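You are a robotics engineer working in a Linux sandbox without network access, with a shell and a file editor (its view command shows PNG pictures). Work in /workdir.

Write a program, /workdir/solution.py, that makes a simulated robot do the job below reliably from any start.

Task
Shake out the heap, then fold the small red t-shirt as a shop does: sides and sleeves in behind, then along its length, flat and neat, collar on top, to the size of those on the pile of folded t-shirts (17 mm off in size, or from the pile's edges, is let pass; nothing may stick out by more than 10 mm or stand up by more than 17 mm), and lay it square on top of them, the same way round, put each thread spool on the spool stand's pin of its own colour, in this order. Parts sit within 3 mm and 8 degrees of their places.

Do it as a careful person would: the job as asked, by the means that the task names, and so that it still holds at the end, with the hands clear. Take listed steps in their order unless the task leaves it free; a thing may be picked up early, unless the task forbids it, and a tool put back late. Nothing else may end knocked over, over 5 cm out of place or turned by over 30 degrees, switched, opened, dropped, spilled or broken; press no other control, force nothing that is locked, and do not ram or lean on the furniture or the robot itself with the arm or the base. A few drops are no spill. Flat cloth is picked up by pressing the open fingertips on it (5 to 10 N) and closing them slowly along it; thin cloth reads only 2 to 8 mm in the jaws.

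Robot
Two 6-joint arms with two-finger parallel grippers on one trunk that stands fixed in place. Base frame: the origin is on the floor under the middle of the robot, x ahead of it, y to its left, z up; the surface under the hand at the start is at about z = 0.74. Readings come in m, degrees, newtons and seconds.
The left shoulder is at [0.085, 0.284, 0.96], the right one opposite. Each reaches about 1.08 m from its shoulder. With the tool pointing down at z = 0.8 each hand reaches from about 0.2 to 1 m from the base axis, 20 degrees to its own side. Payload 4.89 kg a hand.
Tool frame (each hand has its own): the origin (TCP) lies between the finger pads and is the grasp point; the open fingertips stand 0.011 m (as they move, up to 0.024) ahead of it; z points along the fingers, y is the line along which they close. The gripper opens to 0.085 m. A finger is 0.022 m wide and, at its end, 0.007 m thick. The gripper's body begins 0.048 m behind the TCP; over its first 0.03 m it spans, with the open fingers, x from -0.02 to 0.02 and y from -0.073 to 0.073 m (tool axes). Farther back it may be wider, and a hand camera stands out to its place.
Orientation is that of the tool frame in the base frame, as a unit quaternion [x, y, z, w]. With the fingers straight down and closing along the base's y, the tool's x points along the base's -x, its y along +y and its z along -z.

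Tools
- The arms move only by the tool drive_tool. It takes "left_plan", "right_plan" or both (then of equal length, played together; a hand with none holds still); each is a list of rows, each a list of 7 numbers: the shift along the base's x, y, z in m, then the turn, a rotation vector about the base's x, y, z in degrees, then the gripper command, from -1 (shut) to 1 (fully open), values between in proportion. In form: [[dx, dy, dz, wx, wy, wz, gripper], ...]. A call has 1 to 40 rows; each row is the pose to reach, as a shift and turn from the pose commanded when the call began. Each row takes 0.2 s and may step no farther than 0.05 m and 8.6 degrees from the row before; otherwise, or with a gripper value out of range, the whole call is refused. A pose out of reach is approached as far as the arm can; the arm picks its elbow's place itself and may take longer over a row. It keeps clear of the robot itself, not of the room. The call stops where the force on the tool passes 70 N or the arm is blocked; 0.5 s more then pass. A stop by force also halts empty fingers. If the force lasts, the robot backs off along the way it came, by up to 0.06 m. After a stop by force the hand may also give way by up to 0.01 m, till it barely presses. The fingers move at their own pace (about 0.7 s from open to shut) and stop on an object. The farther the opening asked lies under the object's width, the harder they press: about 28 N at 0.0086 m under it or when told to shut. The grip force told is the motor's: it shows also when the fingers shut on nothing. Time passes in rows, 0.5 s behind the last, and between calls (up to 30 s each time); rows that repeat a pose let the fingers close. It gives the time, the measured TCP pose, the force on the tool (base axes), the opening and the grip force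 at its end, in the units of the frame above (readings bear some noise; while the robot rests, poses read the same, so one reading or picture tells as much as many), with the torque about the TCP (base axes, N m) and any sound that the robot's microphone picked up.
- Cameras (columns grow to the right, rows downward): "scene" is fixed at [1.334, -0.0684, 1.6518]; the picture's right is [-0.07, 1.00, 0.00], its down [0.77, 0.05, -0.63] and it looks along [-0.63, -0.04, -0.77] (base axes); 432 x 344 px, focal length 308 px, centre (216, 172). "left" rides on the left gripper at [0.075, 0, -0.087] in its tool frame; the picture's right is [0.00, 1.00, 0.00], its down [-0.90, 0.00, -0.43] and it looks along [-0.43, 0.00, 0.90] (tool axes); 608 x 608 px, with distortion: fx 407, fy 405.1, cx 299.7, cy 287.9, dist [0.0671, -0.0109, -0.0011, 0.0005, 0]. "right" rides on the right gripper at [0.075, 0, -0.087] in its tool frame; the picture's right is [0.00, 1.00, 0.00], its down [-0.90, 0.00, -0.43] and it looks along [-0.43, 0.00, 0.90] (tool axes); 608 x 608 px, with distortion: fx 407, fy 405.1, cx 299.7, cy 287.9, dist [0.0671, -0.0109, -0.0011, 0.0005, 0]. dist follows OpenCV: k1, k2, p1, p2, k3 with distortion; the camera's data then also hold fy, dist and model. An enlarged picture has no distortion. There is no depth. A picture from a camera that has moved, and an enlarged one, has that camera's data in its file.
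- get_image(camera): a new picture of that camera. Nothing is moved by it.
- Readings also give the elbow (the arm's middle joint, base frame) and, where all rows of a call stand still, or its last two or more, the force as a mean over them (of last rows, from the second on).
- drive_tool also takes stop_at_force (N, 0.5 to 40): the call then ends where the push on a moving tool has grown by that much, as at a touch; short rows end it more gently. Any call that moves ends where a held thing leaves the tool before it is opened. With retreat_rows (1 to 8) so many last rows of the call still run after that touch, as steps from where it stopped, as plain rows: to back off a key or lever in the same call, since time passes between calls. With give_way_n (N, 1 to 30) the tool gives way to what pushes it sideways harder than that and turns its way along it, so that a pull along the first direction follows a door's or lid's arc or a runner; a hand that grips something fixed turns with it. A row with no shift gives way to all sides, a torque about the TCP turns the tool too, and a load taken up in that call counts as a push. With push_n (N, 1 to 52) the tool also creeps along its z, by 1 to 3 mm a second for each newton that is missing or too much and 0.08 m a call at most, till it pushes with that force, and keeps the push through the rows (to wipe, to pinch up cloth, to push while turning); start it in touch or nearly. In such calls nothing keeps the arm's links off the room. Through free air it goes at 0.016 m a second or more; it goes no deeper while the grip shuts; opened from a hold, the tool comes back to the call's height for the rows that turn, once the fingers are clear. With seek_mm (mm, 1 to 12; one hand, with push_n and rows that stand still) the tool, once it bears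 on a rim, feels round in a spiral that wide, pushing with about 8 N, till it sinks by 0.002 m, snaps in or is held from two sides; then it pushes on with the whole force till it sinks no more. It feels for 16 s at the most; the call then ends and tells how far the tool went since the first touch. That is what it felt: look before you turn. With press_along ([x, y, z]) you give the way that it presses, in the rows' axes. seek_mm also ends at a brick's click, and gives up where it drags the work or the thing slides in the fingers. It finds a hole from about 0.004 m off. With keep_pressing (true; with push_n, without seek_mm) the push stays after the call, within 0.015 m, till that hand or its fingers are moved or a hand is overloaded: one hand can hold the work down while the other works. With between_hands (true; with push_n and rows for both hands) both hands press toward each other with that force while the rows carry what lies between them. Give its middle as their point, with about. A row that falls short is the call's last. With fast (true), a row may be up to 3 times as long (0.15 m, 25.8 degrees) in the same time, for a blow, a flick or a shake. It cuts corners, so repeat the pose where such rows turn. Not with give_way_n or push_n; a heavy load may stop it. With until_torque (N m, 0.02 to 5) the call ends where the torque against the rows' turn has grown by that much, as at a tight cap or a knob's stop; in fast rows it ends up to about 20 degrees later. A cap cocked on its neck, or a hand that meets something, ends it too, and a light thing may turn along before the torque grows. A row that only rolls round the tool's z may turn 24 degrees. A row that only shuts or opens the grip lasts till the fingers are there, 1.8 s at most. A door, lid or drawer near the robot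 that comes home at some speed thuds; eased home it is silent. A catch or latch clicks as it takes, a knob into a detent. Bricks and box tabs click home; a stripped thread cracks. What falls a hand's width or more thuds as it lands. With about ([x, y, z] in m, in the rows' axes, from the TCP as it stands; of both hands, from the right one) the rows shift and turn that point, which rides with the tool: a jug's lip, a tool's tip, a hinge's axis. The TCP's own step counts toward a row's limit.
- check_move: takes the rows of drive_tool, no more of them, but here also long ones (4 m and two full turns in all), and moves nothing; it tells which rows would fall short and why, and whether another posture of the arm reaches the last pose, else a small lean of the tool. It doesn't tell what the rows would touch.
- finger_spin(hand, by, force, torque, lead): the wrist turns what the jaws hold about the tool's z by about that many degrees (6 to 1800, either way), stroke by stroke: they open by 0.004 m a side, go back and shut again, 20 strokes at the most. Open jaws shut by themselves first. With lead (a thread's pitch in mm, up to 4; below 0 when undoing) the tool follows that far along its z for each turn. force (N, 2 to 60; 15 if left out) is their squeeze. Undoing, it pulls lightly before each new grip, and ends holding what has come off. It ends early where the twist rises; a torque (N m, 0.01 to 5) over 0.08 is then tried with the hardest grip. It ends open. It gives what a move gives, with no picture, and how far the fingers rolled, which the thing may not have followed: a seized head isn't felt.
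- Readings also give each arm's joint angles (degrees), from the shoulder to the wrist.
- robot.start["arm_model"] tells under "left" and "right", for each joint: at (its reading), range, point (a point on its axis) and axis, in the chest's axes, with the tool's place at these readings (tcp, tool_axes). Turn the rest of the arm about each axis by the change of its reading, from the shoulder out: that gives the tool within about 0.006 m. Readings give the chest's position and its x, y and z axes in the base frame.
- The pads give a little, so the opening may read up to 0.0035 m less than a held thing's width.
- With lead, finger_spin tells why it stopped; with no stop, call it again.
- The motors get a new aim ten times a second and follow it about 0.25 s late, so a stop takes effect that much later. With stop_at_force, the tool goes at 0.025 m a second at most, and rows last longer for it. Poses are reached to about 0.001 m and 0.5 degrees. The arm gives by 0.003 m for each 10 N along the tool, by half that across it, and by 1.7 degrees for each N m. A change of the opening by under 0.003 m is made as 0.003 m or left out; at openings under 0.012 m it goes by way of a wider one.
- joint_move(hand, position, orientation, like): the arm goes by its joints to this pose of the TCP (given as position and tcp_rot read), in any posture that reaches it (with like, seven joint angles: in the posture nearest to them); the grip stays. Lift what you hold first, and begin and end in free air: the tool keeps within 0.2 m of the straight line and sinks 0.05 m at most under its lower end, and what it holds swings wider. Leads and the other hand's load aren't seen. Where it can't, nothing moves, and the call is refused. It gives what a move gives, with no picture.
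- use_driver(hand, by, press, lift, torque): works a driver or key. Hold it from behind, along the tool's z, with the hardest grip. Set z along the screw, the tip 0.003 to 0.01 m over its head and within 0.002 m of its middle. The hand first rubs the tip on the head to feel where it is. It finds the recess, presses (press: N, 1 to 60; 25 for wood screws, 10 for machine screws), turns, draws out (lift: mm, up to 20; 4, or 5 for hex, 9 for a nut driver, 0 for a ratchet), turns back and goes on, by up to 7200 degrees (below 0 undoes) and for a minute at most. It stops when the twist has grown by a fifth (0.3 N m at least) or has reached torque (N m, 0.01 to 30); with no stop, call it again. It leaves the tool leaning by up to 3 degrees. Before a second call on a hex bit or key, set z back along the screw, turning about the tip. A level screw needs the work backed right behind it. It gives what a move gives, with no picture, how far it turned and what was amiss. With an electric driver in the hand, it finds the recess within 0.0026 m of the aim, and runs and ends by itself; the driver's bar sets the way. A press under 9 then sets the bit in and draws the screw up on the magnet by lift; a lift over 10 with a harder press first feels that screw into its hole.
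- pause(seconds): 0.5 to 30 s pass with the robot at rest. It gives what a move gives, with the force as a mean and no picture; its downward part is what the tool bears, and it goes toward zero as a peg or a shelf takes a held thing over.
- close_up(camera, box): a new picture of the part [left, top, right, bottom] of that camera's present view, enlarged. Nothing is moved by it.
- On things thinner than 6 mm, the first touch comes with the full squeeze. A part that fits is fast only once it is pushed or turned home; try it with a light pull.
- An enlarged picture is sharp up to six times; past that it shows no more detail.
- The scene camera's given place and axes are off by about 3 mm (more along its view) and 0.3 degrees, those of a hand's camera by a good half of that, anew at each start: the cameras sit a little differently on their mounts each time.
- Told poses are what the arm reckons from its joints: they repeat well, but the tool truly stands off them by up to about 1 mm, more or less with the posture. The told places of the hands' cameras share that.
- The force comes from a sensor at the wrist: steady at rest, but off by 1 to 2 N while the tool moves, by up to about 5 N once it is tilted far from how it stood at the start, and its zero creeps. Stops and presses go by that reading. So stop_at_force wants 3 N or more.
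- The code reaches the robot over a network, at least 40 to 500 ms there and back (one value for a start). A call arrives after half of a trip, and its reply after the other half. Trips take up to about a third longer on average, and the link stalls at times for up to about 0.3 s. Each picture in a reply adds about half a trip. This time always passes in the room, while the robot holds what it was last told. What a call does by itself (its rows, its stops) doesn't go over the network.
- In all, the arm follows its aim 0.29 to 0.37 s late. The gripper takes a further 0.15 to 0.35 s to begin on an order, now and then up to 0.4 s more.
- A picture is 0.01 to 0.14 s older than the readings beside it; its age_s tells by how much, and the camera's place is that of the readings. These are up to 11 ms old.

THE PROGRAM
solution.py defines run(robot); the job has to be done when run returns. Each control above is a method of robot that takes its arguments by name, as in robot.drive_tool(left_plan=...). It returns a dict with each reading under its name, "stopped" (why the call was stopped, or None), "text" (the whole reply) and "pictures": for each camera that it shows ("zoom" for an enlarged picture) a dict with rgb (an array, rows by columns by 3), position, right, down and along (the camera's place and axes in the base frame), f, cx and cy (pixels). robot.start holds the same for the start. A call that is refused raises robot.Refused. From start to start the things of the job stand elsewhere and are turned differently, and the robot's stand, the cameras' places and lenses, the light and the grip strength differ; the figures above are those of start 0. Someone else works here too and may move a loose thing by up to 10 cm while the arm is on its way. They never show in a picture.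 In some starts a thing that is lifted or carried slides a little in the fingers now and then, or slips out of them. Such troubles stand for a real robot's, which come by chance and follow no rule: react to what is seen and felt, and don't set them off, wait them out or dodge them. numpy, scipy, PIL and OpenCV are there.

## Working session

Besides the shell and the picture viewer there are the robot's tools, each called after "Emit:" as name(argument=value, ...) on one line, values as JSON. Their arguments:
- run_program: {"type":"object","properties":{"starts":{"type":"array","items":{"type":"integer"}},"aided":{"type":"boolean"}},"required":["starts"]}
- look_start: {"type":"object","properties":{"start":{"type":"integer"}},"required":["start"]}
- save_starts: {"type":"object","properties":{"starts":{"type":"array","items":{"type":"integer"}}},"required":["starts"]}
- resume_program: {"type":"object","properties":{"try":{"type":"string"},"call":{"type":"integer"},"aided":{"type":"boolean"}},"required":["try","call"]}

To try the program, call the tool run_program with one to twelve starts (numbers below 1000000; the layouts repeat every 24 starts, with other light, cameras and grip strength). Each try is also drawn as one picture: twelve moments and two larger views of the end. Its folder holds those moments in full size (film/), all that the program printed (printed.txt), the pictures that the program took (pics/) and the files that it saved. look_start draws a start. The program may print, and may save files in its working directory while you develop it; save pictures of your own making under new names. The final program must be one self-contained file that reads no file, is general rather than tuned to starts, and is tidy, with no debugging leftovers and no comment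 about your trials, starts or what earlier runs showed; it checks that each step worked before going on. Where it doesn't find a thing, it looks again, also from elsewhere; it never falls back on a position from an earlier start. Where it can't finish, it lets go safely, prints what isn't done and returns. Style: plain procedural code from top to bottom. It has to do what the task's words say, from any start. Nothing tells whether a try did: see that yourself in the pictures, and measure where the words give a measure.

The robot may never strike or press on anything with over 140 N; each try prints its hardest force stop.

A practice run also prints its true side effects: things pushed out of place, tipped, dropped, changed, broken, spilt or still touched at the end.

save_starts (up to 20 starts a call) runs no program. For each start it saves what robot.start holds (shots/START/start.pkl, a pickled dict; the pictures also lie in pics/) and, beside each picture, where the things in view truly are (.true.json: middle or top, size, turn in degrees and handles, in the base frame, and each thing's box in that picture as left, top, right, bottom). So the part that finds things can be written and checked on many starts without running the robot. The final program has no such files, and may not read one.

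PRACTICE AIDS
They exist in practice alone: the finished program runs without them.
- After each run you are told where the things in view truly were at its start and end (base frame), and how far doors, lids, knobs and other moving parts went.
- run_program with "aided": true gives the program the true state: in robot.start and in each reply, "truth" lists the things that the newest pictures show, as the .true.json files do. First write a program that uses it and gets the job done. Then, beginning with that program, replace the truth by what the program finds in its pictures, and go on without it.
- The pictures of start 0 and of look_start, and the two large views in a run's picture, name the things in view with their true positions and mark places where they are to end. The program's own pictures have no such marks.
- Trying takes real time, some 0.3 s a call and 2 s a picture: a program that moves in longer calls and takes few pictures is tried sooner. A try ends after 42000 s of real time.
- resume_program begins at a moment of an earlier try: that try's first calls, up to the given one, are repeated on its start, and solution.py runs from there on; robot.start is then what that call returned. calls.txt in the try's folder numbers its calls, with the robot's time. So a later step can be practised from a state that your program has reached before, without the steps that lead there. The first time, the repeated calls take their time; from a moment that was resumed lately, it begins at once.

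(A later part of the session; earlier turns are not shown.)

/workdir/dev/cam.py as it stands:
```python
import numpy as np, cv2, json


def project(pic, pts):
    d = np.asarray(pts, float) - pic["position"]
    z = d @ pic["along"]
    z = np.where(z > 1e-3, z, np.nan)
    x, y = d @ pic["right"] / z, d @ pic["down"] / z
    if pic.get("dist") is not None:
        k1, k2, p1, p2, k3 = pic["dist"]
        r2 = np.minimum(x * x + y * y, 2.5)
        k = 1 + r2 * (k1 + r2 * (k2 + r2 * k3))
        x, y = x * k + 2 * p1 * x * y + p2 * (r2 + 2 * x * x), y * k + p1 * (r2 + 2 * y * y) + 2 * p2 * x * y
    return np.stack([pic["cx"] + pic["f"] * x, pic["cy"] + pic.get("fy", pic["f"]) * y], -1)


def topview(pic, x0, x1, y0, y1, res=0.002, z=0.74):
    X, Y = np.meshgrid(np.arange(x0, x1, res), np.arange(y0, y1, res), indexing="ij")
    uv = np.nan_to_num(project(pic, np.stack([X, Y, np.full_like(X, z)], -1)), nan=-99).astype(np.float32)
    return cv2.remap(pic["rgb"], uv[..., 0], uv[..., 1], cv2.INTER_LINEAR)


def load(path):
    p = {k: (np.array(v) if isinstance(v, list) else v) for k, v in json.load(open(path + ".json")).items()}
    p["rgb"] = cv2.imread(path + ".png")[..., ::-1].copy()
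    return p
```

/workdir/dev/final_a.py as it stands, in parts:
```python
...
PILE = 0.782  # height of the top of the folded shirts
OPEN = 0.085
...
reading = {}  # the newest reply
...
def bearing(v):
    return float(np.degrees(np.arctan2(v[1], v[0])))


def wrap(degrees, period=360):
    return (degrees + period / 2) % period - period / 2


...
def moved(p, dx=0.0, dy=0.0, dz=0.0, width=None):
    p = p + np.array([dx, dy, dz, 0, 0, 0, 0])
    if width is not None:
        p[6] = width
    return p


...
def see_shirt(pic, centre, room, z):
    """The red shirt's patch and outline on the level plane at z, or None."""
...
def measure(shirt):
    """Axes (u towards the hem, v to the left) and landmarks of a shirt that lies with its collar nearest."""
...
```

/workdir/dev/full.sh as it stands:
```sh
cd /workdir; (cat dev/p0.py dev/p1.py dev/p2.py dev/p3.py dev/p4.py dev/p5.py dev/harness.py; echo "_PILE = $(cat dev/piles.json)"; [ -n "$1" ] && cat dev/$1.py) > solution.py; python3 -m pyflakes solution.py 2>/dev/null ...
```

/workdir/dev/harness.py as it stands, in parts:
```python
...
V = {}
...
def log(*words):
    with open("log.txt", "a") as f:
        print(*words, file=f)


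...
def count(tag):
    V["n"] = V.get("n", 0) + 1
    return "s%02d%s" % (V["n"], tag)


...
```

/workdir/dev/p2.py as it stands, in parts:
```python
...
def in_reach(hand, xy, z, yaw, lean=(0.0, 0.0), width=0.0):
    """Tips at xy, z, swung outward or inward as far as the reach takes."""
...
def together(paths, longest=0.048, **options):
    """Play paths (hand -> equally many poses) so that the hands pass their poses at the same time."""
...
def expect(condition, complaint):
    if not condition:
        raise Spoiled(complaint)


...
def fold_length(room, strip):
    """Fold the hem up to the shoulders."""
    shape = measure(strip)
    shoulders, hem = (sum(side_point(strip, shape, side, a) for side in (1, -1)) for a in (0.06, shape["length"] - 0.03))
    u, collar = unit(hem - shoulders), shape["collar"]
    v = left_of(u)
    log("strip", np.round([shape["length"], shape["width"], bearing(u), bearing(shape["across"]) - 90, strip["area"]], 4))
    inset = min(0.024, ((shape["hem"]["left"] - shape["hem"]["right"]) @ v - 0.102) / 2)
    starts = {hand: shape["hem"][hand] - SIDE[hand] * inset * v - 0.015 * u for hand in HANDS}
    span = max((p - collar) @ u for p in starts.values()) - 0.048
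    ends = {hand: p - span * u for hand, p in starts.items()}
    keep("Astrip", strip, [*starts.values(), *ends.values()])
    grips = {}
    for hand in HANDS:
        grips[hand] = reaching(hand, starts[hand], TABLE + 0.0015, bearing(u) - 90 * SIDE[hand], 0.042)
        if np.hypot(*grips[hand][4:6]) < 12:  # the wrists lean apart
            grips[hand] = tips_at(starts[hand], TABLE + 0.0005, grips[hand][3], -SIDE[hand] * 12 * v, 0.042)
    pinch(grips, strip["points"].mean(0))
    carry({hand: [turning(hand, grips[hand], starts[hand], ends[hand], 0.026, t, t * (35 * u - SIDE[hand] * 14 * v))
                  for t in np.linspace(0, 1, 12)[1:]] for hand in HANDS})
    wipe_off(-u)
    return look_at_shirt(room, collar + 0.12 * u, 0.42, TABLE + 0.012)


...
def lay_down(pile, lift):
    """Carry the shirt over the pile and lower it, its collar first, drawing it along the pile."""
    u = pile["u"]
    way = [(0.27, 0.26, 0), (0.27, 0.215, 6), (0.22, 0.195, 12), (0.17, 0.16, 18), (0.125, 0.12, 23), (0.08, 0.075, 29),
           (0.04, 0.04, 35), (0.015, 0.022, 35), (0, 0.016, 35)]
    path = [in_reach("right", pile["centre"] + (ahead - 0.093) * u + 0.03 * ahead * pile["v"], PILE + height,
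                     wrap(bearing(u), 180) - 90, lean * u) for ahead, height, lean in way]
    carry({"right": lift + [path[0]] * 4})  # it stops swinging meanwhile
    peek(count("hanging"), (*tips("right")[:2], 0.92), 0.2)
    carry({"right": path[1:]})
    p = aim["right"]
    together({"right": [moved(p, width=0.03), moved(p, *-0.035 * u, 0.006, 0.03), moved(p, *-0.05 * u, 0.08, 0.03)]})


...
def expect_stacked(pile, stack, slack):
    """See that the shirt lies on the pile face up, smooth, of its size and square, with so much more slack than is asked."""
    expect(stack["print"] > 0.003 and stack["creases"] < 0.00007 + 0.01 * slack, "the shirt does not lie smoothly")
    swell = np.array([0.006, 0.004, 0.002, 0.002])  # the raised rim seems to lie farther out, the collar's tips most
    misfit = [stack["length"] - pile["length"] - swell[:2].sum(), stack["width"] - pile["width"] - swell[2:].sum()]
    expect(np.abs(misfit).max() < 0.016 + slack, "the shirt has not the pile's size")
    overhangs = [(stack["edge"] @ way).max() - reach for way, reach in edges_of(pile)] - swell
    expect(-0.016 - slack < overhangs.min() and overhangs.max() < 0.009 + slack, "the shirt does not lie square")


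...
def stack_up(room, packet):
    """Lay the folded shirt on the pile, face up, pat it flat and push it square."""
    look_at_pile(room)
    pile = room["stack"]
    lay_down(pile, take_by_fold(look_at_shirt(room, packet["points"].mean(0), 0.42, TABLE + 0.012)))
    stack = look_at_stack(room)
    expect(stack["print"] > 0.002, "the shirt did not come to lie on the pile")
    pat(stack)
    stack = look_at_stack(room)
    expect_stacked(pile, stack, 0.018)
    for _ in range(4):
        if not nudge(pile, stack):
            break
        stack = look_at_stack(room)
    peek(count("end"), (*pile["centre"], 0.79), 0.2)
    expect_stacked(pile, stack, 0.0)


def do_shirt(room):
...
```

View /workdir/view/q.png

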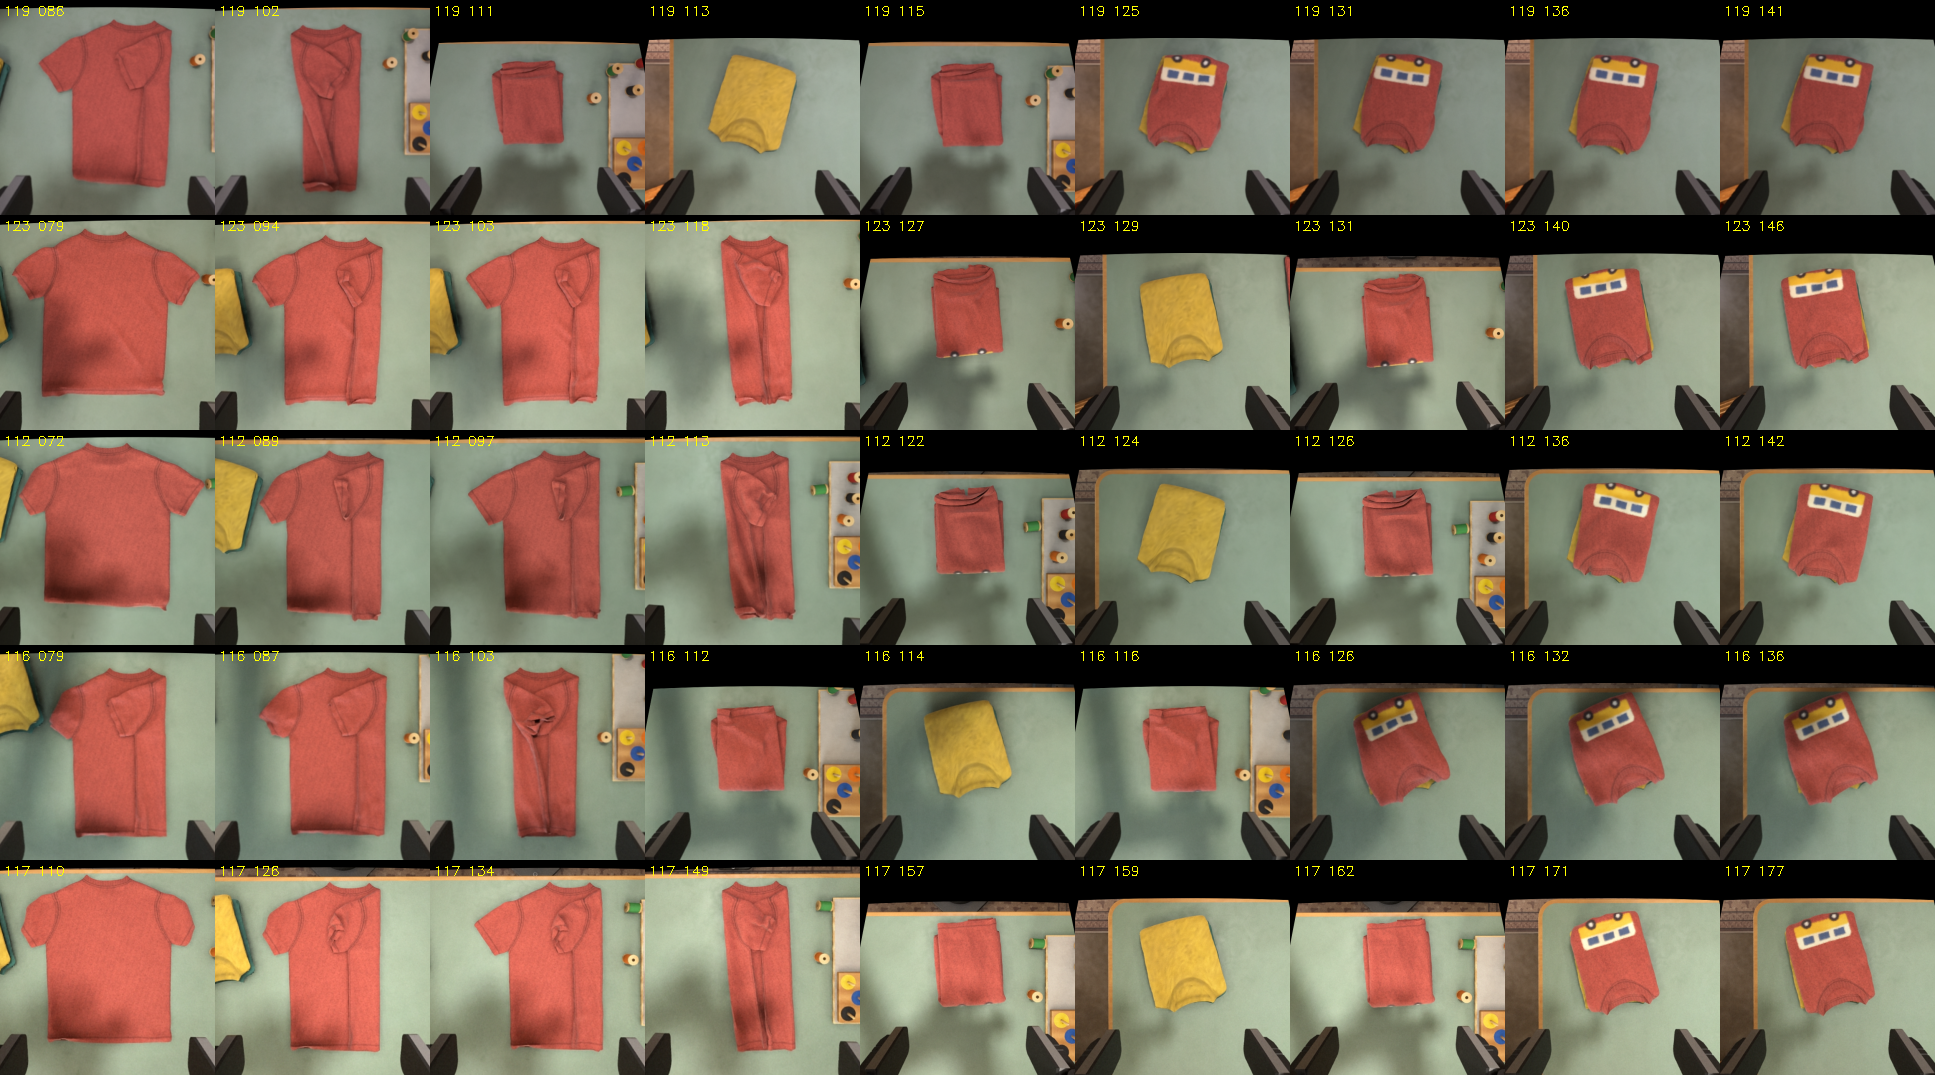

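```bash
cd /workdir; cat > dev/t30.py <<'E'
import sys,glob; sys.path[:0]=['/workdir/dev','/workdir']; sys.dont_write_bytecode=True
import numpy as np, cv2, solution as S
from cam import load
H={52:-36,54:-58,55:-32,57:-32,59:-39,61:-2,62:-9,68:-10,69:-42,70:-15,112:-7,113:-30,114:-22,115:-12,116:-1,117:-6,118:-18,119:-20,120:-27,121:-27,122:-33,123:16}
out=[]
for s,hm in H.items():
    d=glob.glob('/workdir/runs/02[56]_start%d'%s)[0]; strip=None
    for f in sorted(glob.glob(d+'/pics/*_right.png'))[::-1]:
        p=load(f[:-4]); h=p['position'][2]-0.74
        if h<0.5: pk=p; continue
        c=p['position'][:2]+p['along'][:2]/-p['along'][2]*h-[0.09,0]
        strip=S.see_shirt(p,c,dict(near=c[0]-0.235,low=[0,-2]),0.743); break
    m=S.measure(strip); u=m['u']; P=S.see_shirt(pk,m['collar']+0.12*u,dict(near=c[0]-0.235,low=[0,-2]),0.752); a=(P['edge']-m['collar'])@u
    out.append((hm,s,round(m['length']*1e3),[round((m['hem'][k]-m['collar'])@u*1e3) for k in S.HANDS],'hemx %.2f'%m['hem']['left'][0],'packet',round(a.min()*1e3),round(a.max()*1e3)))
for o in sorted(out): print(*o)
E
python3 dev/t30.py
```

```text
-58 54 447 [441, 444] hemx 0.90 packet 17 235
-42 69 453 [448, 447] hemx 0.86 packet 22 240
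-39 59 448 [446, 445] hemx 0.94 packet 16 234
-36 52 447 [437, 440] hemx 0.83 packet 11 231
-33 122 449 [445, 448] hemx 0.76 packet 18 234
-32 55 447 [443, 444] hemx 0.77 packet 12 233
-32 57 452 [447, 445] hemx 0.79 packet 18 237
-30 113 447 [441, 445] hemx 0.76 packet 13 234
-27 120 452 [449, 443] hemx 0.94 packet 16 234
-27 121 446 [443, 442] hemx 0.84 packet 13 231
-22 114 452 [447, 443] hemx 0.87 packet 13 234
-20 119 439 [431, 437] hemx 0.76 packet 5 222
-18 118 454 [451, 446] hemx 0.89 packet 12 233
-15 70 451 [444, 440] hemx 0.87 packet 17 233
-12 115 444 [438, 441] hemx 0.88 packet 11 229
-10 68 436 [433, 434] hemx 0.76 packet 3 219
-9 62 446 [438, 442] hemx 0.81 packet 0 230
-7 112 444 [443, 432] hemx 0.95 packet -1 223
-6 117 452 [447, 440] hemx 0.88 packet 7 228
-2 61 449 [443, 446] hemx 0.88 packet 4 228
-1 116 443 [437, 439] hemx 0.76 packet 9 227
16 123 447 [434, 445] hemx 1.00 packet -11 211
```

```bash
cd /workdir; python3 - <<'E'
import cv2,glob,numpy as np
print(cv2.imread('runs/026_start112/film.png').shape, cv2.imread('runs/026_start112/film/11_581s.png').shape)
E
grep -il -E "thud|slid|slip|left the" runs/026_*/calls.txt; head -c 600 runs/026_start112/calls.txt
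```

```text
(1000, 1280, 3) (400, 640, 3)
1 0.1 s get_image
2 2.4 s drive_tool
3 4.3 s drive_tool
4 4.5 s get_image
5 8.1 s drive_tool
6 8.3 s get_image
7 14.5 s drive_tool
8 14.7 s get_image
9 18.7 s drive_tool
10 18.9 s get_image
11 21.1 s drive_tool
12 21.4 s get_image
13 23.3 s drive_tool
14 25.4 s drive_tool
15 27.4 s drive_tool
16 30.1 s drive_tool
17 32.5 s drive_tool
18 34.6 s drive_tool
19 34.8 s get_image
20 41.2 s drive_tool
21 43.3 s drive_tool
22 46.2 s drive_tool
23 49.8 s drive_tool
24 54.8 s drive_tool
25 57.6 s drive_tool
26 61.5 s drive_tool
27 63.9 s drive_tool
28 67.5 s drive_tool
29 67.7 s get_image
30 71.6 s driv
```

View /workdir/runs/026_start116/film.png

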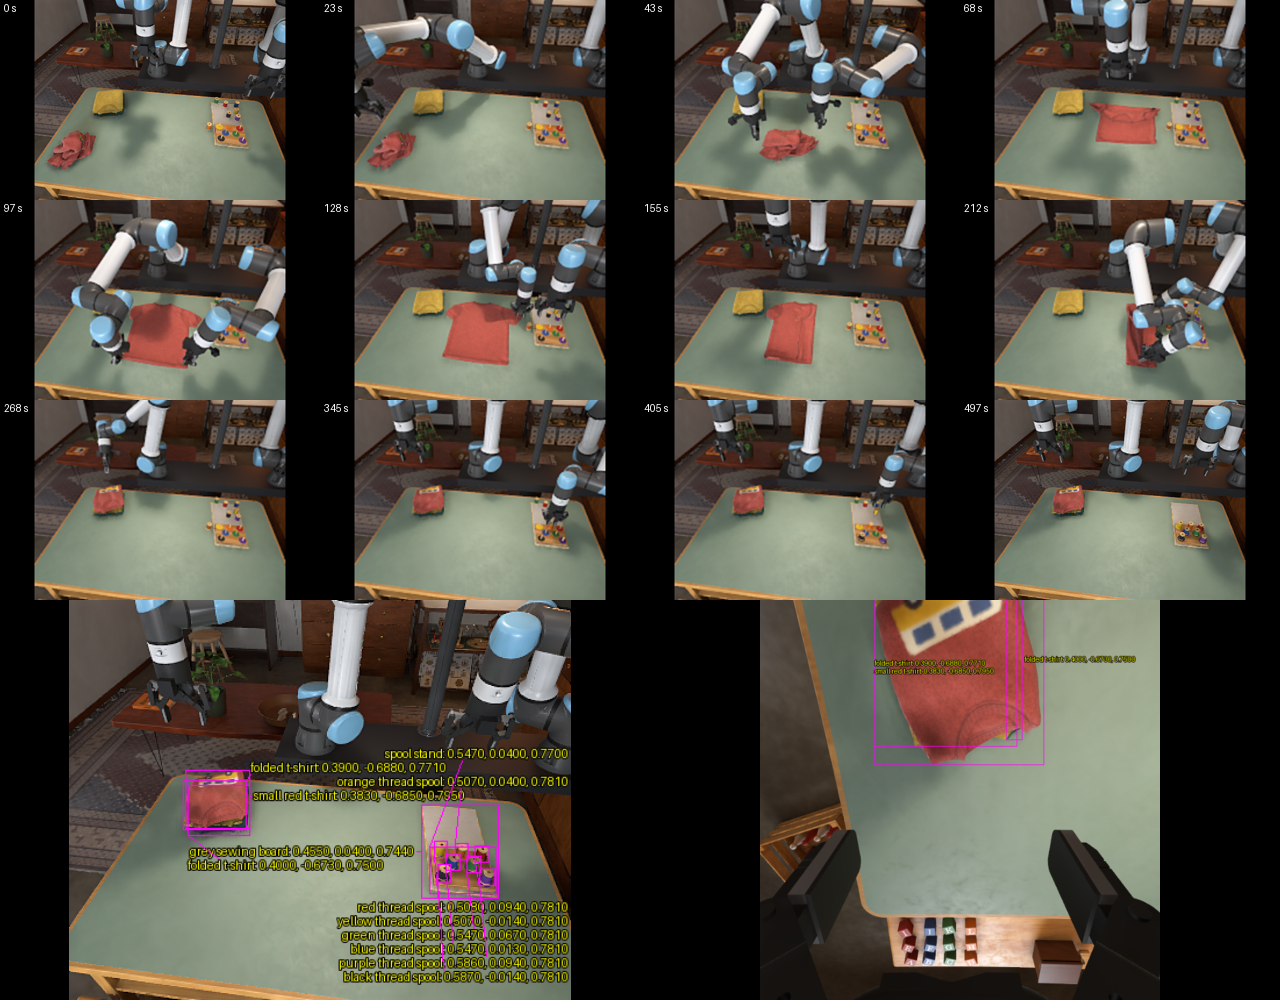

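```bash
cd /workdir; for d in runs/02[345]_*; do echo ${d#runs/} $(grep -E "TRUE top|PUSH|SPOILED" $d/log.txt | sed -E 's/TRUE top ([0-9-]+).*/\1/; s/PUSH.* (-?[0-9]+)$/push\1/; s/SPOILED.*/!/' | tr '\n' ' '); done; grep -B3 -A3 "TRUE top" runs/025_start62/log.txt | cut -c1-200 | tail -22; python3 - <<'E'
import json,glob
f=sorted(glob.glob('shots/0/pics/*scene*.true.json'))[0]
j=json.load(open(f)); j=j if isinstance(j,list) else [x for v in j.values() if isinstance(v,list) for x in v]
for x in j:
    if isinstance(x,dict) and 'shirt' in x.get('name',''): print(x)
E
```

```text
023_start0 37 29 push90 30 push90 30 push90 30 push90 30 ! ! !
023_start1 40 30 !
023_start10 39 30 ! 41 31 push0 31 push-90 31
023_start13 47 35 ! ! !
023_start2 39 29 ! 38 32 push180 32
023_start20 53 34 ! 40 30 !
023_start3 ! ! !
023_start4 38 32 !
023_start5 37 31 !
023_start7 40 34 push0 34 ! ! !
023_start8 35 29 ! !
023_start9 40 29 ! 36 30 push0 30 !
024_start28 45 31
024_start30 39 30
024_start31 40 30
024_start35 38 31
024_start37 36 31 push0 31
024_start42 ! 37 31
024_start43 42 31
024_start44 40 33 push0 33 push-90 33
024_start46 43 31 ! ! ! 37 32 push-90 32
024_start47 40 29
024_start48 37 30 push0 30
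024_start51 37 33 push-90 33
025_start52 39 34 push-90 34
025_start54 41 32 push0 32
025_start55 38 34 push-90 34 push-90 34 push0 34 push-90 34
025_start57 35 29
025_start59 46 32 push-90 32
025_start61 38 31
025_start62 47 35
025_start68 47 39 push0 39 push-90 39
025_start69 40 33 push0 33
025_start70 39 32
025_start72 !
025_start75 !
#128 get_image t=None real=1 {'camera': 'right'}
   TRUTH own [[0.63, -0.424, 0.79], [0.641, -0.46, 0.787], [0.571, -0.405, 0.808], [0.566, -0.492, 0.794]] neck [0.647, -0.463, 0.788] open 0.24 top 0.829 corners [[0.431, -0.415, 0.798], [0.451, -0.5
RESULT off [-0.4 -7.2  1.8] size [228. 178.] over [4, 6, -8, 5] creases 0 print 0.0068
TRUE top 47 neck (103, -10) corners [(-105, -77), (-104, 68), (96, 66), (100, -92)] hem [(92, 31), (97, -7)]
#129 drive_tool t=344.6 real=58 rows=40 r[0.454, -0.4903, 0.8369] w=0.0851 F=[-0.8, 1.0, -0.4] 
#130 drive_tool t=353.3 real=53 rows=40 r[0.5735, -0.4359, 0.8717] w=0.0851 F=[-0.4, 0.2, -1.1] 
#131 drive_tool t=354.2 real=1 rows=1 r[0.5735, -0.4359, 0.8715] w=0.0851 F=[-0.9, 0.5, -1.0] 
--
#133 get_image t=None real=1 {'camera': 'right'}
   TRUTH own [[0.633, -0.424, 0.786], [0.641, -0.46, 0.787], [0.573, -0.404, 0.801], [0.566, -0.492, 0.794]] neck [0.649, -0.464, 0.787] open 0.26 top 0.817 corners [[0.435, -0.405, 0.797], [0.45, -0.
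RESULT off [ 1.1 -8.2  1.3] size [224. 178.] over [5, 3, -8, 6] creases 0 print 0.0067
TRUE top 35 neck (105, -12) corners [(-106, -78), (-99, 77), (97, 68), (100, -93)] hem [(95, 30), (97, -7)]
#134 close_up t=None real=1 {'camera': 'scene', 'box': [60, 161, 181, 258]}
#135 drive_tool t=358.2 real=1 rows=4 l[0.45, 0.3216, 1.0496] w=0.0851 F=[-0.2, -1.5, -0.2] r[0.4499, -0.4684, 1.0991] w=0.0851 F=[-0.5, 0.2, -0.6] 
{'name': 'small red t-shirt', 'centre': [0.994, -0.391, 0.772], 'corners': [[0.913, -0.312, 0.744], [1.004, -0.518, 0.748], [1.075, -0.463, 0.742], [0.956, -0.275, 0.743]], 'top_z': 0.851, 'own_corners': [[0.917, -0.371, 0.741], [0.988, -0.386, 0.741], [1.011, -0.5, 0.741], [0.964, -0.301, 0.741]], 'lies_open': 0.21, 'neck': [1.067, -0.438, 0.745], 'box': [74, 242, 158, 302]}
```

```bash
cd /workdir; cp dev/p2.py dev/old8_p2.py; python3 - <<'E'
def edit(f,pairs):
    s=open(f).read()
    for a,b in pairs:
        assert s.count(a)==1,a
        s=s.replace(a,b)
    open(f,'w').write(s)
edit('dev/p2.py',[('(ahead - 0.093) * u + 0.03 * ahead','(ahead - 0.092) * u + 0.018 * ahead'),
('''    span = max((p - collar) @ u for p in starts.values()) - 0.048
''','''    nearer, farther = sorted((p - collar) @ u for p in starts.values())
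    span = farther - 0.048 - 0.7 * max(0.428 - nearer, 0)  # a curled hem unrolls on the way
'''),
('''    expect(-0.016 - slack < overhangs.min() and overhangs.max() < 0.009 + slack, "the shirt does not lie square")
''','''    expect(-0.016 - slack < overhangs.min() and overhangs.max() < 0.009 + slack, "the shirt lies off the pile's edges")
'''),
('''    expect_stacked(pile, stack, 0.0)
''','''    expect_stacked(pile, stack, 0.0)
    expect(abs(wrap(bearing(stack["u"]) - bearing(pile["u"]))) < 7, "the shirt does not lie square on the pile")
''')])
E
cat > dev/exp.py <<'E'

V.update(steps=9, attempts=1)
put_spools = lambda room: None
_pat1, _las = pat, look_at_stack
def look_at_stack(room):
    V["room"] = room
    return _las(room)
def _pats(box, spots, z):
    path, yaw = [], wrap(bearing(box["u"]), 180)
    for ahead, aside in spots:
        down = in_reach("right", box["centre"] + ahead * box["u"] + aside * box["v"], PILE + z, yaw, width=OPEN)
        if z < 0.008 and (ahead, aside) in ((0.035, 0), (-0.092, 0)):
            together({"right": path + [moved(down, dz=0.07)] * 2 + [down] * 2}); log("PATF", ahead, reading["right_contact_force"]); path = [moved(down, dz=0.07)] * 2
        else:
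            path += [moved(down, dz=0.07)] * 2 + [down] * 2 + [moved(down, dz=0.07)] * 2
    together({"right": path})
def pat(box):
    _pat1(box)
    box = look_at_stack(V["room"])
    _pats(box, [(a, s * 0.031) for a in (0.07, 0, -0.045) for s in (1, -1)] + [(-0.068, 0)], 0.009)
    box = look_at_stack(V["room"])
    _pats(box, [(0.07, 0), (0.035, 0), (0, 0), (-0.04, 0), (-0.092, 0), (-0.098, 0.028), (-0.098, -0.028), (0.052, -0.026), (0.052, 0.026), (0.018, -0.026), (0.018, 0.026)], 0.004)
E
sh dev/full.sh exp; python3 dev/fake2.py 9
```

```text
Done.
9 ok 228.0 []
```

Emit:
run_program(starts=[76,77,78,79,80,81,82,83,84,85], aided=true)

```text
start 76: the program ran to its end; ended at 276 s after 89 calls; force stops 0; side effects: none; picture: runs/027_start76/film.png
truly, at the start (base frame, m): small red t-shirt middle [0.877, -0.44, 0.772], its own corners (two of the hem, then the upper outer ends) [[0.798, -0.43, 0.741], [0.871, -0.436, 0.741], [0.907, -0.547, 0.741], [0.837, -0.354, 0.741]], the middle of its top edge [0.955, -0.478, 0.745], 21% lying open; red thread spool middle [0.449, 0.214, 0.767], turned 82.0 degrees; orange thread spool middle [0.523, 0.13, 0.758], turned 138.0 degrees; yellow thread spool middle [0.523, 0.361, 0.752], turned -173.0 degrees; green thread spool middle [0.448, 0.169, 0.767], turned 11.0 degrees; blue thread spool middle [0.489, 0.345, 0.752], turned 171.0 degrees; purple thread spool middle [0.577, 0.296, 0.767], turned 90.0 degrees; black thread spool middle [0.507, 0.205, 0.767], turned 9.0 degrees; grey sewing board middle [0.605, 0.24, 0.744], turned -90.0 degrees; spool stand middle [0.697, 0.24, 0.77], turned -90.0 degrees
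truly, at the end (base frame, m): small red t-shirt middle [0.616, -0.156, 0.744], its own corners (two of the hem, then the upper outer ends) [[0.839, 0.01, 0.744], [0.843, -0.312, 0.745], [0.476, -0.322, 0.743], [0.477, 0.028, 0.742]], the middle of its top edge [0.419, -0.164, 0.742], 93% lying open; red thread spool middle [0.449, 0.214, 0.767], turned 82.0 degrees; orange thread spool middle [0.523, 0.13, 0.758], turned 138.0 degrees; yellow thread spool middle [0.523, 0.361, 0.752], turned -173.0 degrees; green thread spool middle [0.448, 0.169, 0.767], turned 11.0 degrees; blue thread spool middle [0.489, 0.345, 0.752], turned 171.0 degrees; purple thread spool middle [0.577, 0.296, 0.767], turned 90.0 degrees; black thread spool middle [0.507, 0.205, 0.767], turned 9.0 degrees; folded t-shirt middle [0.559, -0.503, 0.771], turned -100.0 degrees; grey sewing board middle [0.605, 0.24, 0.744], turned -90.0 degrees; folded t-shirt middle [0.569, -0.506, 0.75], turned -102.0 degrees; spool stand middle [0.697, 0.24, 0.77], turned -90.0 degrees
Not done: the red shirt folded on the pile, the spools on their pins (the shirt could not be spread out).

start 77: the program ran to its end; ended at 389 s after 133 calls; force stops 0; side effects: none; picture: runs/027_start77/film.png
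truly, at the start (base frame, m): small red t-shirt middle [0.797, -0.331, 0.772], its own corners (two of the hem, then the upper outer ends) [[0.72, -0.311, 0.741], [0.791, -0.326, 0.741], [0.814, -0.44, 0.741], [0.767, -0.241, 0.741]], the middle of its top edge [0.87, -0.378, 0.745], 21% lying open; red thread spool middle [0.341, 0.349, 0.767], turned 38.0 degrees; orange thread spool middle [0.475, 0.268, 0.752], turned -11.0 degrees; yellow thread spool middle [0.423, 0.446, 0.767], turned 90.0 degrees; green thread spool middle [0.316, 0.28, 0.752], turned 130.0 degrees; blue thread spool middle [0.345, 0.465, 0.767], turned -18.0 degrees; purple thread spool middle [0.477, 0.446, 0.767], turned 90.0 degrees; black thread spool middle [0.423, 0.39, 0.767], turned 90.0 degrees; spool stand middle [0.597, 0.39, 0.77], turned -90.0 degrees; grey sewing board middle [0.505, 0.39, 0.744], turned -90.0 degrees; folded t-shirt middle [0.52, -0.34, 0.771], turned -81.0 degrees; folded t-shirt middle [0.531, -0.329, 0.75], turned -84.0 degrees
truly, at the end (base frame, m): small red t-shirt middle [0.501, -0.343, 0.794], its own corners (two of the hem, then the upper outer ends) [[0.599, -0.299, 0.787], [0.578, -0.341, 0.797], [0.508, -0.287, 0.791], [0.516, -0.378, 0.795]], the middle of its top edge [0.616, -0.334, 0.783], 26% lying open; red thread spool middle [0.341, 0.349, 0.767], turned 38.0 degrees; orange thread spool middle [0.475, 0.268, 0.752], turned -11.0 degrees; yellow thread spool middle [0.423, 0.446, 0.767], turned 90.0 degrees; green thread spool middle [0.316, 0.28, 0.752], turned 130.0 degrees; blue thread spool middle [0.345, 0.465, 0.767], turned -18.0 degrees; purple thread spool middle [0.477, 0.446, 0.767], turned 90.0 degrees; black thread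 spool middle [0.423, 0.39, 0.767], turned 90.0 degrees; grey sewing board middle [0.505, 0.39, 0.744], turned -90.0 degrees; spool stand middle [0.597, 0.39, 0.77], turned -90.0 degrees; folded t-shirt middle [0.522, -0.339, 0.771], turned -81.0 degrees; folded t-shirt middle [0.531, -0.329, 0.75], turned -84.0 degrees
Done.

start 78: the program ran to its end; ended at 340 s after 119 calls; force stops 0; side effects: none; picture: runs/027_start78/film.png
truly, at the start (base frame, m): small red t-shirt middle [0.943, -0.499, 0.772], its own corners (two of the hem, then the upper outer ends) [[0.864, -0.505, 0.741], [0.936, -0.495, 0.741], [0.994, -0.596, 0.741], [0.886, -0.423, 0.741]], the middle of its top edge [1.027, -0.52, 0.745], 20% lying open; red thread spool middle [0.461, 0.191, 0.752], turned 87.0 degrees; orange thread spool middle [0.658, 0.131, 0.752], turned -173.0 degrees; yellow thread spool middle [0.573, 0.296, 0.767], turned 90.0 degrees; green thread spool middle [0.543, 0.167, 0.767], turned 170.0 degrees; blue thread spool middle [0.529, 0.257, 0.767], turned 102.0 degrees; purple thread spool middle [0.611, 0.311, 0.767], turned -93.0 degrees; black thread spool middle [0.573, 0.24, 0.767], turned 90.0 degrees; spool stand middle [0.747, 0.24, 0.77], turned -90.0 degrees; grey sewing board middle [0.655, 0.24, 0.744], turned -90.0 degrees; folded t-shirt middle [0.639, -0.467, 0.771], turned -96.0 degrees; folded t-shirt middle [0.649, -0.469, 0.75], turned -99.0 degrees
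truly, at the end (base frame, m): small red t-shirt middle [0.62, -0.466, 0.793], its own corners (two of the hem, then the upper outer ends) [[0.712, -0.465, 0.788], [0.712, -0.484, 0.791], [0.655, -0.414, 0.791], [0.632, -0.498, 0.795]], the middle of its top edge [0.733, -0.501, 0.783], 26% lying open; red thread spool middle [0.461, 0.191, 0.752], turned 87.0 degrees; orange thread spool middle [0.658, 0.131, 0.752], turned -173.0 degrees; yellow thread spool middle [0.573, 0.296, 0.767], turned 90.0 degrees; green thread spool middle [0.543, 0.167, 0.767], turned 170.0 degrees; blue thread spool middle [0.529, 0.257, 0.767], turned 102.0 degrees; purple thread spool middle [0.611, 0.311, 0.767], turned -93.0 degrees; black thread spool middle [0.573, 0.24, 0.767], turned 90.0 degrees; grey sewing board middle [0.655, 0.24, 0.744], turned -90.0 degrees; folded t-shirt middle [0.64, -0.467, 0.771], turned -96.0 degrees; folded t-shirt middle [0.649, -0.469, 0.75], turned -99.0 degrees; spool stand middle [0.747, 0.24, 0.77], turned -90.0 degrees
Done.

start 79: the program ran to its end; ended at 342 s after 115 calls; force stops 0; side effects: none; picture: runs/027_start79/film.png
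truly, at the start (base frame, m): small red t-shirt middle [0.772, -0.478, 0.772], its own corners (two of the hem, then the upper outer ends) [[0.693, -0.472, 0.741], [0.766, -0.474, 0.741], [0.808, -0.583, 0.741], [0.728, -0.395, 0.741]], the middle of its top edge [0.852, -0.512, 0.745], 21% lying open; red thread spool middle [0.385, 0.273, 0.767], turned -91.0 degrees; orange thread spool middle [0.554, 0.161, 0.758], turned -13.0 degrees; yellow thread spool middle [0.423, 0.346, 0.767], turned 90.0 degrees; green thread spool middle [0.377, 0.17, 0.752], turned -173.0 degrees; blue thread spool middle [0.346, 0.346, 0.767], turned -46.0 degrees; purple thread spool middle [0.477, 0.405, 0.752], turned 3.0 degrees; black thread spool middle [0.439, 0.275, 0.767], turned 169.0 degrees; spool stand middle [0.597, 0.29, 0.77], turned -90.0 degrees; grey sewing board middle [0.505, 0.29, 0.744], turned -90.0 degrees; folded t-shirt middle [0.449, -0.45, 0.771], turned -108.0 degrees; folded t-shirt middle [0.459, -0.448, 0.75], turned -111.0 degrees
truly, at the end (base frame, m): small red t-shirt middle [0.435, -0.446, 0.792], its own corners (two of the hem, then the upper outer ends) [[0.523, -0.457, 0.787], [0.515, -0.478, 0.786], [0.474, -0.411, 0.79], [0.456, -0.513, 0.801]], the middle of its top edge [0.547, -0.483, 0.783], 28% lying open; red thread spool middle [0.385, 0.273, 0.767], turned -91.0 degrees; orange thread spool middle [0.554, 0.161, 0.758], turned -13.0 degrees; yellow thread spool middle [0.423, 0.346, 0.767], turned 90.0 degrees; green thread spool middle [0.377, 0.17, 0.752], turned -173.0 degrees; blue thread spool middle [0.346, 0.346, 0.767], turned -46.0 degrees; purple thread spool middle [0.477, 0.405, 0.752], turned 3.0 degrees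; black thread spool middle [0.439, 0.275, 0.767], turned 169.0 degrees; grey sewing board middle [0.505, 0.29, 0.744], turned -90.0 degrees; folded t-shirt middle [0.449, -0.45, 0.771], turned -108.0 degrees; spool stand middle [0.597, 0.29, 0.77], turned -90.0 degrees; folded t-shirt middle [0.459, -0.448, 0.75], turned -111.0 degrees
Done.

start 80: the program ran to its end; ended at 313 s after 115 calls; force stops 0; side effects: none; picture: runs/027_start80/film.png
truly, at the start (base frame, m): small red t-shirt middle [1.026, -0.41, 0.772], its own corners (two of the hem, then the upper outer ends) [[0.951, -0.437, 0.741], [1.019, -0.409, 0.741], [1.101, -0.491, 0.741], [0.952, -0.351, 0.741]], the middle of its top edge [1.113, -0.409, 0.745], 20% lying open; red thread spool middle [0.546, 0.28, 0.767], turned 31.0 degrees; orange thread spool middle [0.682, 0.164, 0.758], turned -25.0 degrees; yellow thread spool middle [0.632, 0.368, 0.767], turned -9.0 degrees; green thread spool middle [0.541, 0.213, 0.767], turned 66.0 degrees; blue thread spool middle [0.564, 0.333, 0.767], turned 93.0 degrees; purple thread spool middle [0.677, 0.346, 0.767], turned 90.0 degrees; black thread spool middle [0.622, 0.269, 0.767], turned 128.0 degrees; grey sewing board middle [0.705, 0.29, 0.744], turned -90.0 degrees; spool stand middle [0.797, 0.29, 0.77], turned -90.0 degrees; folded t-shirt middle [0.666, -0.422, 0.771], turned -107.0 degrees; folded t-shirt middle [0.675, -0.421, 0.75], turned -109.0 degrees
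truly, at the end (base frame, m): small red t-shirt middle [0.654, -0.416, 0.793], its own corners (two of the hem, then the upper outer ends) [[0.777, -0.409, 0.786], [0.748, -0.471, 0.787], [0.675, -0.373, 0.791], [0.677, -0.471, 0.797]], the middle of its top edge [0.755, -0.462, 0.788], 27% lying open; red thread spool middle [0.546, 0.28, 0.767], turned 31.0 degrees; orange thread spool middle [0.682, 0.164, 0.758], turned -25.0 degrees; yellow thread spool middle [0.632, 0.368, 0.767], turned -9.0 degrees; green thread spool middle [0.541, 0.213, 0.767], turned 66.0 degrees; blue thread spool middle [0.564, 0.333, 0.767], turned 93.0 degrees; purple thread spool middle [0.677, 0.346, 0.767], turned 90.0 degrees; black thread spool middle [0.622, 0.269, 0.767], turned 128.0 degrees; folded t-shirt middle [0.666, -0.422, 0.771], turned -107.0 degrees; grey sewing board middle [0.705, 0.29, 0.744], turned -90.0 degrees; folded t-shirt middle [0.675, -0.421, 0.75], turned -109.0 degrees
Done.

start 81: the program ran to its end; ended at 357 s after 131 calls; force stops 0; side effects: none; picture: runs/027_start81/film.png
truly, at the start (base frame, m): small red t-shirt middle [0.846, -0.639, 0.772], its own corners (two of the hem, then the upper outer ends) [[0.767, -0.635, 0.741], [0.84, -0.635, 0.741], [0.884, -0.743, 0.741], [0.8, -0.557, 0.741]], the middle of its top edge [0.927, -0.671, 0.745], 21% lying open; red thread spool middle [0.36, 0.137, 0.752], turned 94.0 degrees; orange thread spool middle [0.579, 0.014, 0.758], turned 126.0 degrees; yellow thread spool middle [0.473, 0.196, 0.767], turned 90.0 degrees; green thread spool middle [0.404, 0.089, 0.767], turned -138.0 degrees; blue thread spool middle [0.415, 0.224, 0.767], turned -48.0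 degrees; purple thread spool middle [0.527, 0.196, 0.767], turned 90.0 degrees; black thread spool middle [0.484, 0.112, 0.767], turned -101.0 degrees; grey sewing board middle [0.555, 0.14, 0.744], turned -90.0 degrees; spool stand middle [0.647, 0.14, 0.77], turned -90.0 degrees
truly, at the end (base frame, m): small red t-shirt middle [0.516, -0.612, 0.793], its own corners (two of the hem, then the upper outer ends) [[0.591, -0.557, 0.788], [0.616, -0.585, 0.786], [0.531, -0.547, 0.792], [0.583, -0.646, 0.798]], the middle of its top edge [0.624, -0.578, 0.783], 27% lying open; red thread spool middle [0.36, 0.137, 0.752], turned 94.0 degrees; orange thread spool middle [0.579, 0.014, 0.758], turned 126.0 degrees; yellow thread spool middle [0.473, 0.196, 0.767], turned 90.0 degrees; green thread spool middle [0.404, 0.089, 0.767], turned -138.0 degrees; blue thread spool middle [0.415, 0.224, 0.767], turned -48.0 degrees; purple thread spool middle [0.527, 0.196, 0.767], turned 90.0 degrees; black thread spool middle [0.484, 0.112, 0.767], turned -101.0 degrees; folded t-shirt middle [0.517, -0.605, 0.771], turned -63.0 degrees; grey sewing board middle [0.555, 0.14, 0.744], turned -90.0 degrees; folded t-shirt middle [0.527, -0.601, 0.75], turned -69.0 degrees; spool stand middle [0.647, 0.14, 0.77], turned -90.0 degrees
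Done.

start 82: the program ran to its end; ended at 395 s after 138 calls; force stops 0; side effects: none; picture: runs/027_start82/film.png
truly, at the start (base frame, m): small red t-shirt middle [0.926, -0.414, 0.772], its own corners (two of the hem, then the upper outer ends) [[0.848, -0.427, 0.741], [0.919, -0.412, 0.741], [0.985, -0.508, 0.741], [0.864, -0.343, 0.741]], the middle of its top edge [1.012, -0.429, 0.745], 21% lying open; red thread spool middle [0.468, 0.34, 0.767], turned 90.0 degrees; orange thread spool middle [0.517, 0.215, 0.758], turned 126.0 degrees; yellow thread spool middle [0.523, 0.455, 0.752], turned -170.0 degrees; green thread spool middle [0.43, 0.222, 0.752], turned -18.0 degrees; blue thread spool middle [0.481, 0.398, 0.767], turned -97.0 degrees; purple thread spool middle [0.577, 0.396, 0.767], turned 90.0 degrees; black thread spool middle [0.514, 0.29, 0.767], turned -142.0 degrees; spool stand middle [0.697, 0.34, 0.77], turned -90.0 degrees; grey sewing board middle [0.605, 0.34, 0.744], turned -90.0 degrees; folded t-shirt middle [0.577, -0.367, 0.771], turned -82.0 degrees; folded t-shirt middle [0.589, -0.357, 0.75], turned -85.0 degrees
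truly, at the end (base frame, m): small red t-shirt middle [0.572, -0.367, 0.793], its own corners (two of the hem, then the upper outer ends) [[0.658, -0.342, 0.787], [0.66, -0.363, 0.786], [0.611, -0.304, 0.792], [0.611, -0.38, 0.798]], the middle of its top edge [0.689, -0.354, 0.782], 28% lying open; red thread spool middle [0.468, 0.34, 0.767], turned 90.0 degrees; orange thread spool middle [0.517, 0.215, 0.758], turned 126.0 degrees; yellow thread spool middle [0.523, 0.455, 0.752], turned -170.0 degrees; green thread spool middle [0.43, 0.222, 0.752], turned -18.0 degrees; blue thread spool middle [0.481, 0.398, 0.767], turned -97.0 degrees; purple thread spool middle [0.577, 0.396, 0.767], turned 90.0 degrees; black thread spool middle [0.514, 0.29, 0.767], turned -142.0 degrees; grey sewing board middle [0.605, 0.34, 0.744], turned -90.0 degrees; folded t-shirt middle [0.577, -0.367, 0.771], turned -82.0 degrees; folded t-shirt middle [0.589, -0.357, 0.75], turned -85.0 degrees; spool stand middle [0.697, 0.34, 0.77], turned -90.0 degrees
Done.

start 83: the program ran to its end; ended at 419 s after 131 calls; force stops 0; side effects: none; picture: runs/027_start83/film.png
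truly, at the start (base frame, m): small red t-shirt middle [1.0, -0.393, 0.772], its own corners (two of the hem, then the upper outer ends) [[0.926, -0.42, 0.741], [0.993, -0.392, 0.741], [1.076, -0.474, 0.741], [0.926, -0.335, 0.741]], the middle of its top edge [1.087, -0.391, 0.745], 21% lying open; red thread spool middle [0.568, 0.34, 0.767], turned 90.0 degrees; orange thread spool middle [0.657, 0.226, 0.752], turned -178.0 degrees; yellow thread spool middle [0.623, 0.396, 0.767], turned 90.0 degrees; green thread spool middle [0.568, 0.284, 0.767], turned 90.0 degrees; blue thread spool middle [0.545, 0.388, 0.767], turned 173.0 degrees; purple thread spool middle [0.681, 0.412, 0.767], turned 26.0 degrees; black thread spool middle [0.623, 0.34, 0.767], turned 90.0 degrees; grey sewing board middle [0.705, 0.34, 0.744], turned -90.0 degrees; spool stand middle [0.797, 0.34, 0.77], turned -90.0 degrees; folded t-shirt middle [0.649, -0.409, 0.771], turned -92.0 degrees; folded t-shirt middle [0.659, -0.408, 0.75], turned -95.0 degrees
truly, at the end (base frame, m): small red t-shirt middle [0.635, -0.403, 0.793], its own corners (two of the hem, then the upper outer ends) [[0.742, -0.362, 0.786], [0.726, -0.423, 0.791], [0.669, -0.34, 0.794], [0.671, -0.464, 0.8]], the middle of its top edge [0.745, -0.408, 0.783], 27% lying open; red thread spool middle [0.568, 0.34, 0.767], turned 90.0 degrees; orange thread spool middle [0.657, 0.226, 0.752], turned -178.0 degrees; yellow thread spool middle [0.623, 0.396, 0.767], turned 90.0 degrees; green thread spool middle [0.568, 0.284, 0.767], turned 90.0 degrees; blue thread spool middle [0.545, 0.388, 0.767], turned 173.0 degrees; purple thread spool middle [0.681, 0.412, 0.767], turned 26.0 degrees; black thread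 spool middle [0.623, 0.34, 0.767], turned 90.0 degrees; folded t-shirt middle [0.65, -0.409, 0.771], turned -92.0 degrees; grey sewing board middle [0.705, 0.34, 0.744], turned -90.0 degrees; folded t-shirt middle [0.659, -0.408, 0.75], turned -95.0 degrees
Done.

start 84: the program ran to its end; ended at 331 s after 119 calls; force stops 0; side effects: none; picture: runs/027_start84/film.png
truly, at the start (base frame, m): small red t-shirt middle [0.983, -0.452, 0.772], its own corners (two of the hem, then the upper outer ends) [[0.905, -0.466, 0.741], [0.976, -0.45, 0.741], [1.043, -0.545, 0.741], [0.92, -0.382, 0.741]], the middle of its top edge [1.069, -0.466, 0.745], 21% lying open; red thread spool middle [0.518, 0.24, 0.767], turned 90.0 degrees; orange thread spool middle [0.63, 0.123, 0.752], turned -171.0 degrees; yellow thread spool middle [0.573, 0.296, 0.767], turned 90.0 degrees; green thread spool middle [0.489, 0.128, 0.752], turned 162.0 degrees; blue thread spool middle [0.518, 0.296, 0.767], turned 90.0 degrees; purple thread spool middle [0.613, 0.359, 0.752], turned -172.0 degrees; black thread spool middle [0.573, 0.24, 0.767], turned 90.0 degrees; grey sewing board middle [0.655, 0.24, 0.744], turned -90.0 degrees; spool stand middle [0.747, 0.24, 0.77], turned -90.0 degrees; folded t-shirt middle [0.627, -0.501, 0.771], turned -96.0 degrees; folded t-shirt middle [0.637, -0.504, 0.75], turned -98.0 degrees
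truly, at the end (base frame, m): small red t-shirt middle [0.617, -0.501, 0.794], its own corners (two of the hem, then the upper outer ends) [[0.708, -0.498, 0.787], [0.709, -0.527, 0.785], [0.655, -0.447, 0.789], [0.653, -0.562, 0.801]], the middle of its top edge [0.731, -0.506, 0.783], 26% lying open; red thread spool middle [0.518, 0.24, 0.767], turned 90.0 degrees; orange thread spool middle [0.63, 0.123, 0.752], turned -171.0 degrees; yellow thread spool middle [0.573, 0.296, 0.767], turned 90.0 degrees; green thread spool middle [0.489, 0.128, 0.752], turned 162.0 degrees; blue thread spool middle [0.518, 0.296, 0.767], turned 90.0 degrees; purple thread spool middle [0.613, 0.359, 0.752], turned -172.0 degrees; black thread spool middle [0.573, 0.24, 0.767], turned 90.0 degrees; folded t-shirt middle [0.621, -0.501, 0.771], turned -95.0 degrees; grey sewing board middle [0.655, 0.24, 0.744], turned -90.0 degrees; folded t-shirt middle [0.636, -0.504, 0.75], turned -98.0 degrees; spool stand middle [0.747, 0.24, 0.77], turned -90.0 degrees
Done.

start 85: the program ran to its end; ended at 348 s after 123 calls; force stops 0; side effects: none; picture: runs/027_start85/film.png
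truly, at the start (base frame, m): small red t-shirt middle [0.929, -0.276, 0.772], its own corners (two of the hem, then the upper outer ends) [[0.851, -0.262, 0.741], [0.923, -0.271, 0.741], [0.954, -0.384, 0.741], [0.894, -0.189, 0.741]], the middle of its top edge [1.006, -0.318, 0.745], 21% lying open; red thread spool middle [0.528, 0.39, 0.767], turned 23.0 degrees; orange thread spool middle [0.627, 0.334, 0.767], turned 90.0 degrees; yellow thread spool middle [0.588, 0.466, 0.767], turned 94.0 degrees; green thread spool middle [0.518, 0.334, 0.767], turned 90.0 degrees; blue thread spool middle [0.456, 0.467, 0.752], turned 97.0 degrees; purple thread spool middle [0.627, 0.446, 0.767], turned 90.0 degrees; black thread spool middle [0.573, 0.39, 0.767], turned 90.0 degrees; grey sewing board middle [0.655, 0.39, 0.744], turned -90.0 degrees; spool stand middle [0.747, 0.39, 0.77], turned -90.0 degrees; folded t-shirt middle [0.655, -0.317, 0.771], turned -119.0 degrees; folded t-shirt middle [0.663, -0.314, 0.75], turned -122.0 degrees
truly, at the end (base frame, m): small red t-shirt middle [0.671, -0.322, 0.795], its own corners (two of the hem, then the upper outer ends) [[0.788, -0.295, 0.785], [0.728, -0.43, 0.776], [0.728, -0.297, 0.801], [0.708, -0.397, 0.791]], the middle of its top edge [0.746, -0.382, 0.784], 26% lying open; red thread spool middle [0.526, 0.38, 0.767], turned 25.0 degrees; orange thread spool middle [0.626, 0.327, 0.767], turned 92.0 degrees; yellow thread spool middle [0.583, 0.458, 0.767], turned 96.0 degrees; green thread spool middle [0.517, 0.324, 0.767], turned 92.0 degrees; blue thread spool middle [0.456, 0.467, 0.752], turned 97.0 degrees; purple thread spool middle [0.623, 0.44, 0.767], turned 92.0 degrees; black thread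 spool middle [0.571, 0.382, 0.767], turned 92.0 degrees; grey sewing board middle [0.652, 0.384, 0.744], turned -88.0 degrees; folded t-shirt middle [0.655, -0.317, 0.771], turned -119.0 degrees; folded t-shirt middle [0.663, -0.314, 0.75], turned -122.0 degrees; spool stand middle [0.744, 0.387, 0.77], turned -88.0 degrees
Not done: the red shirt folded on the pile, the spools on their pins (the shirt does not lie smoothly).
```

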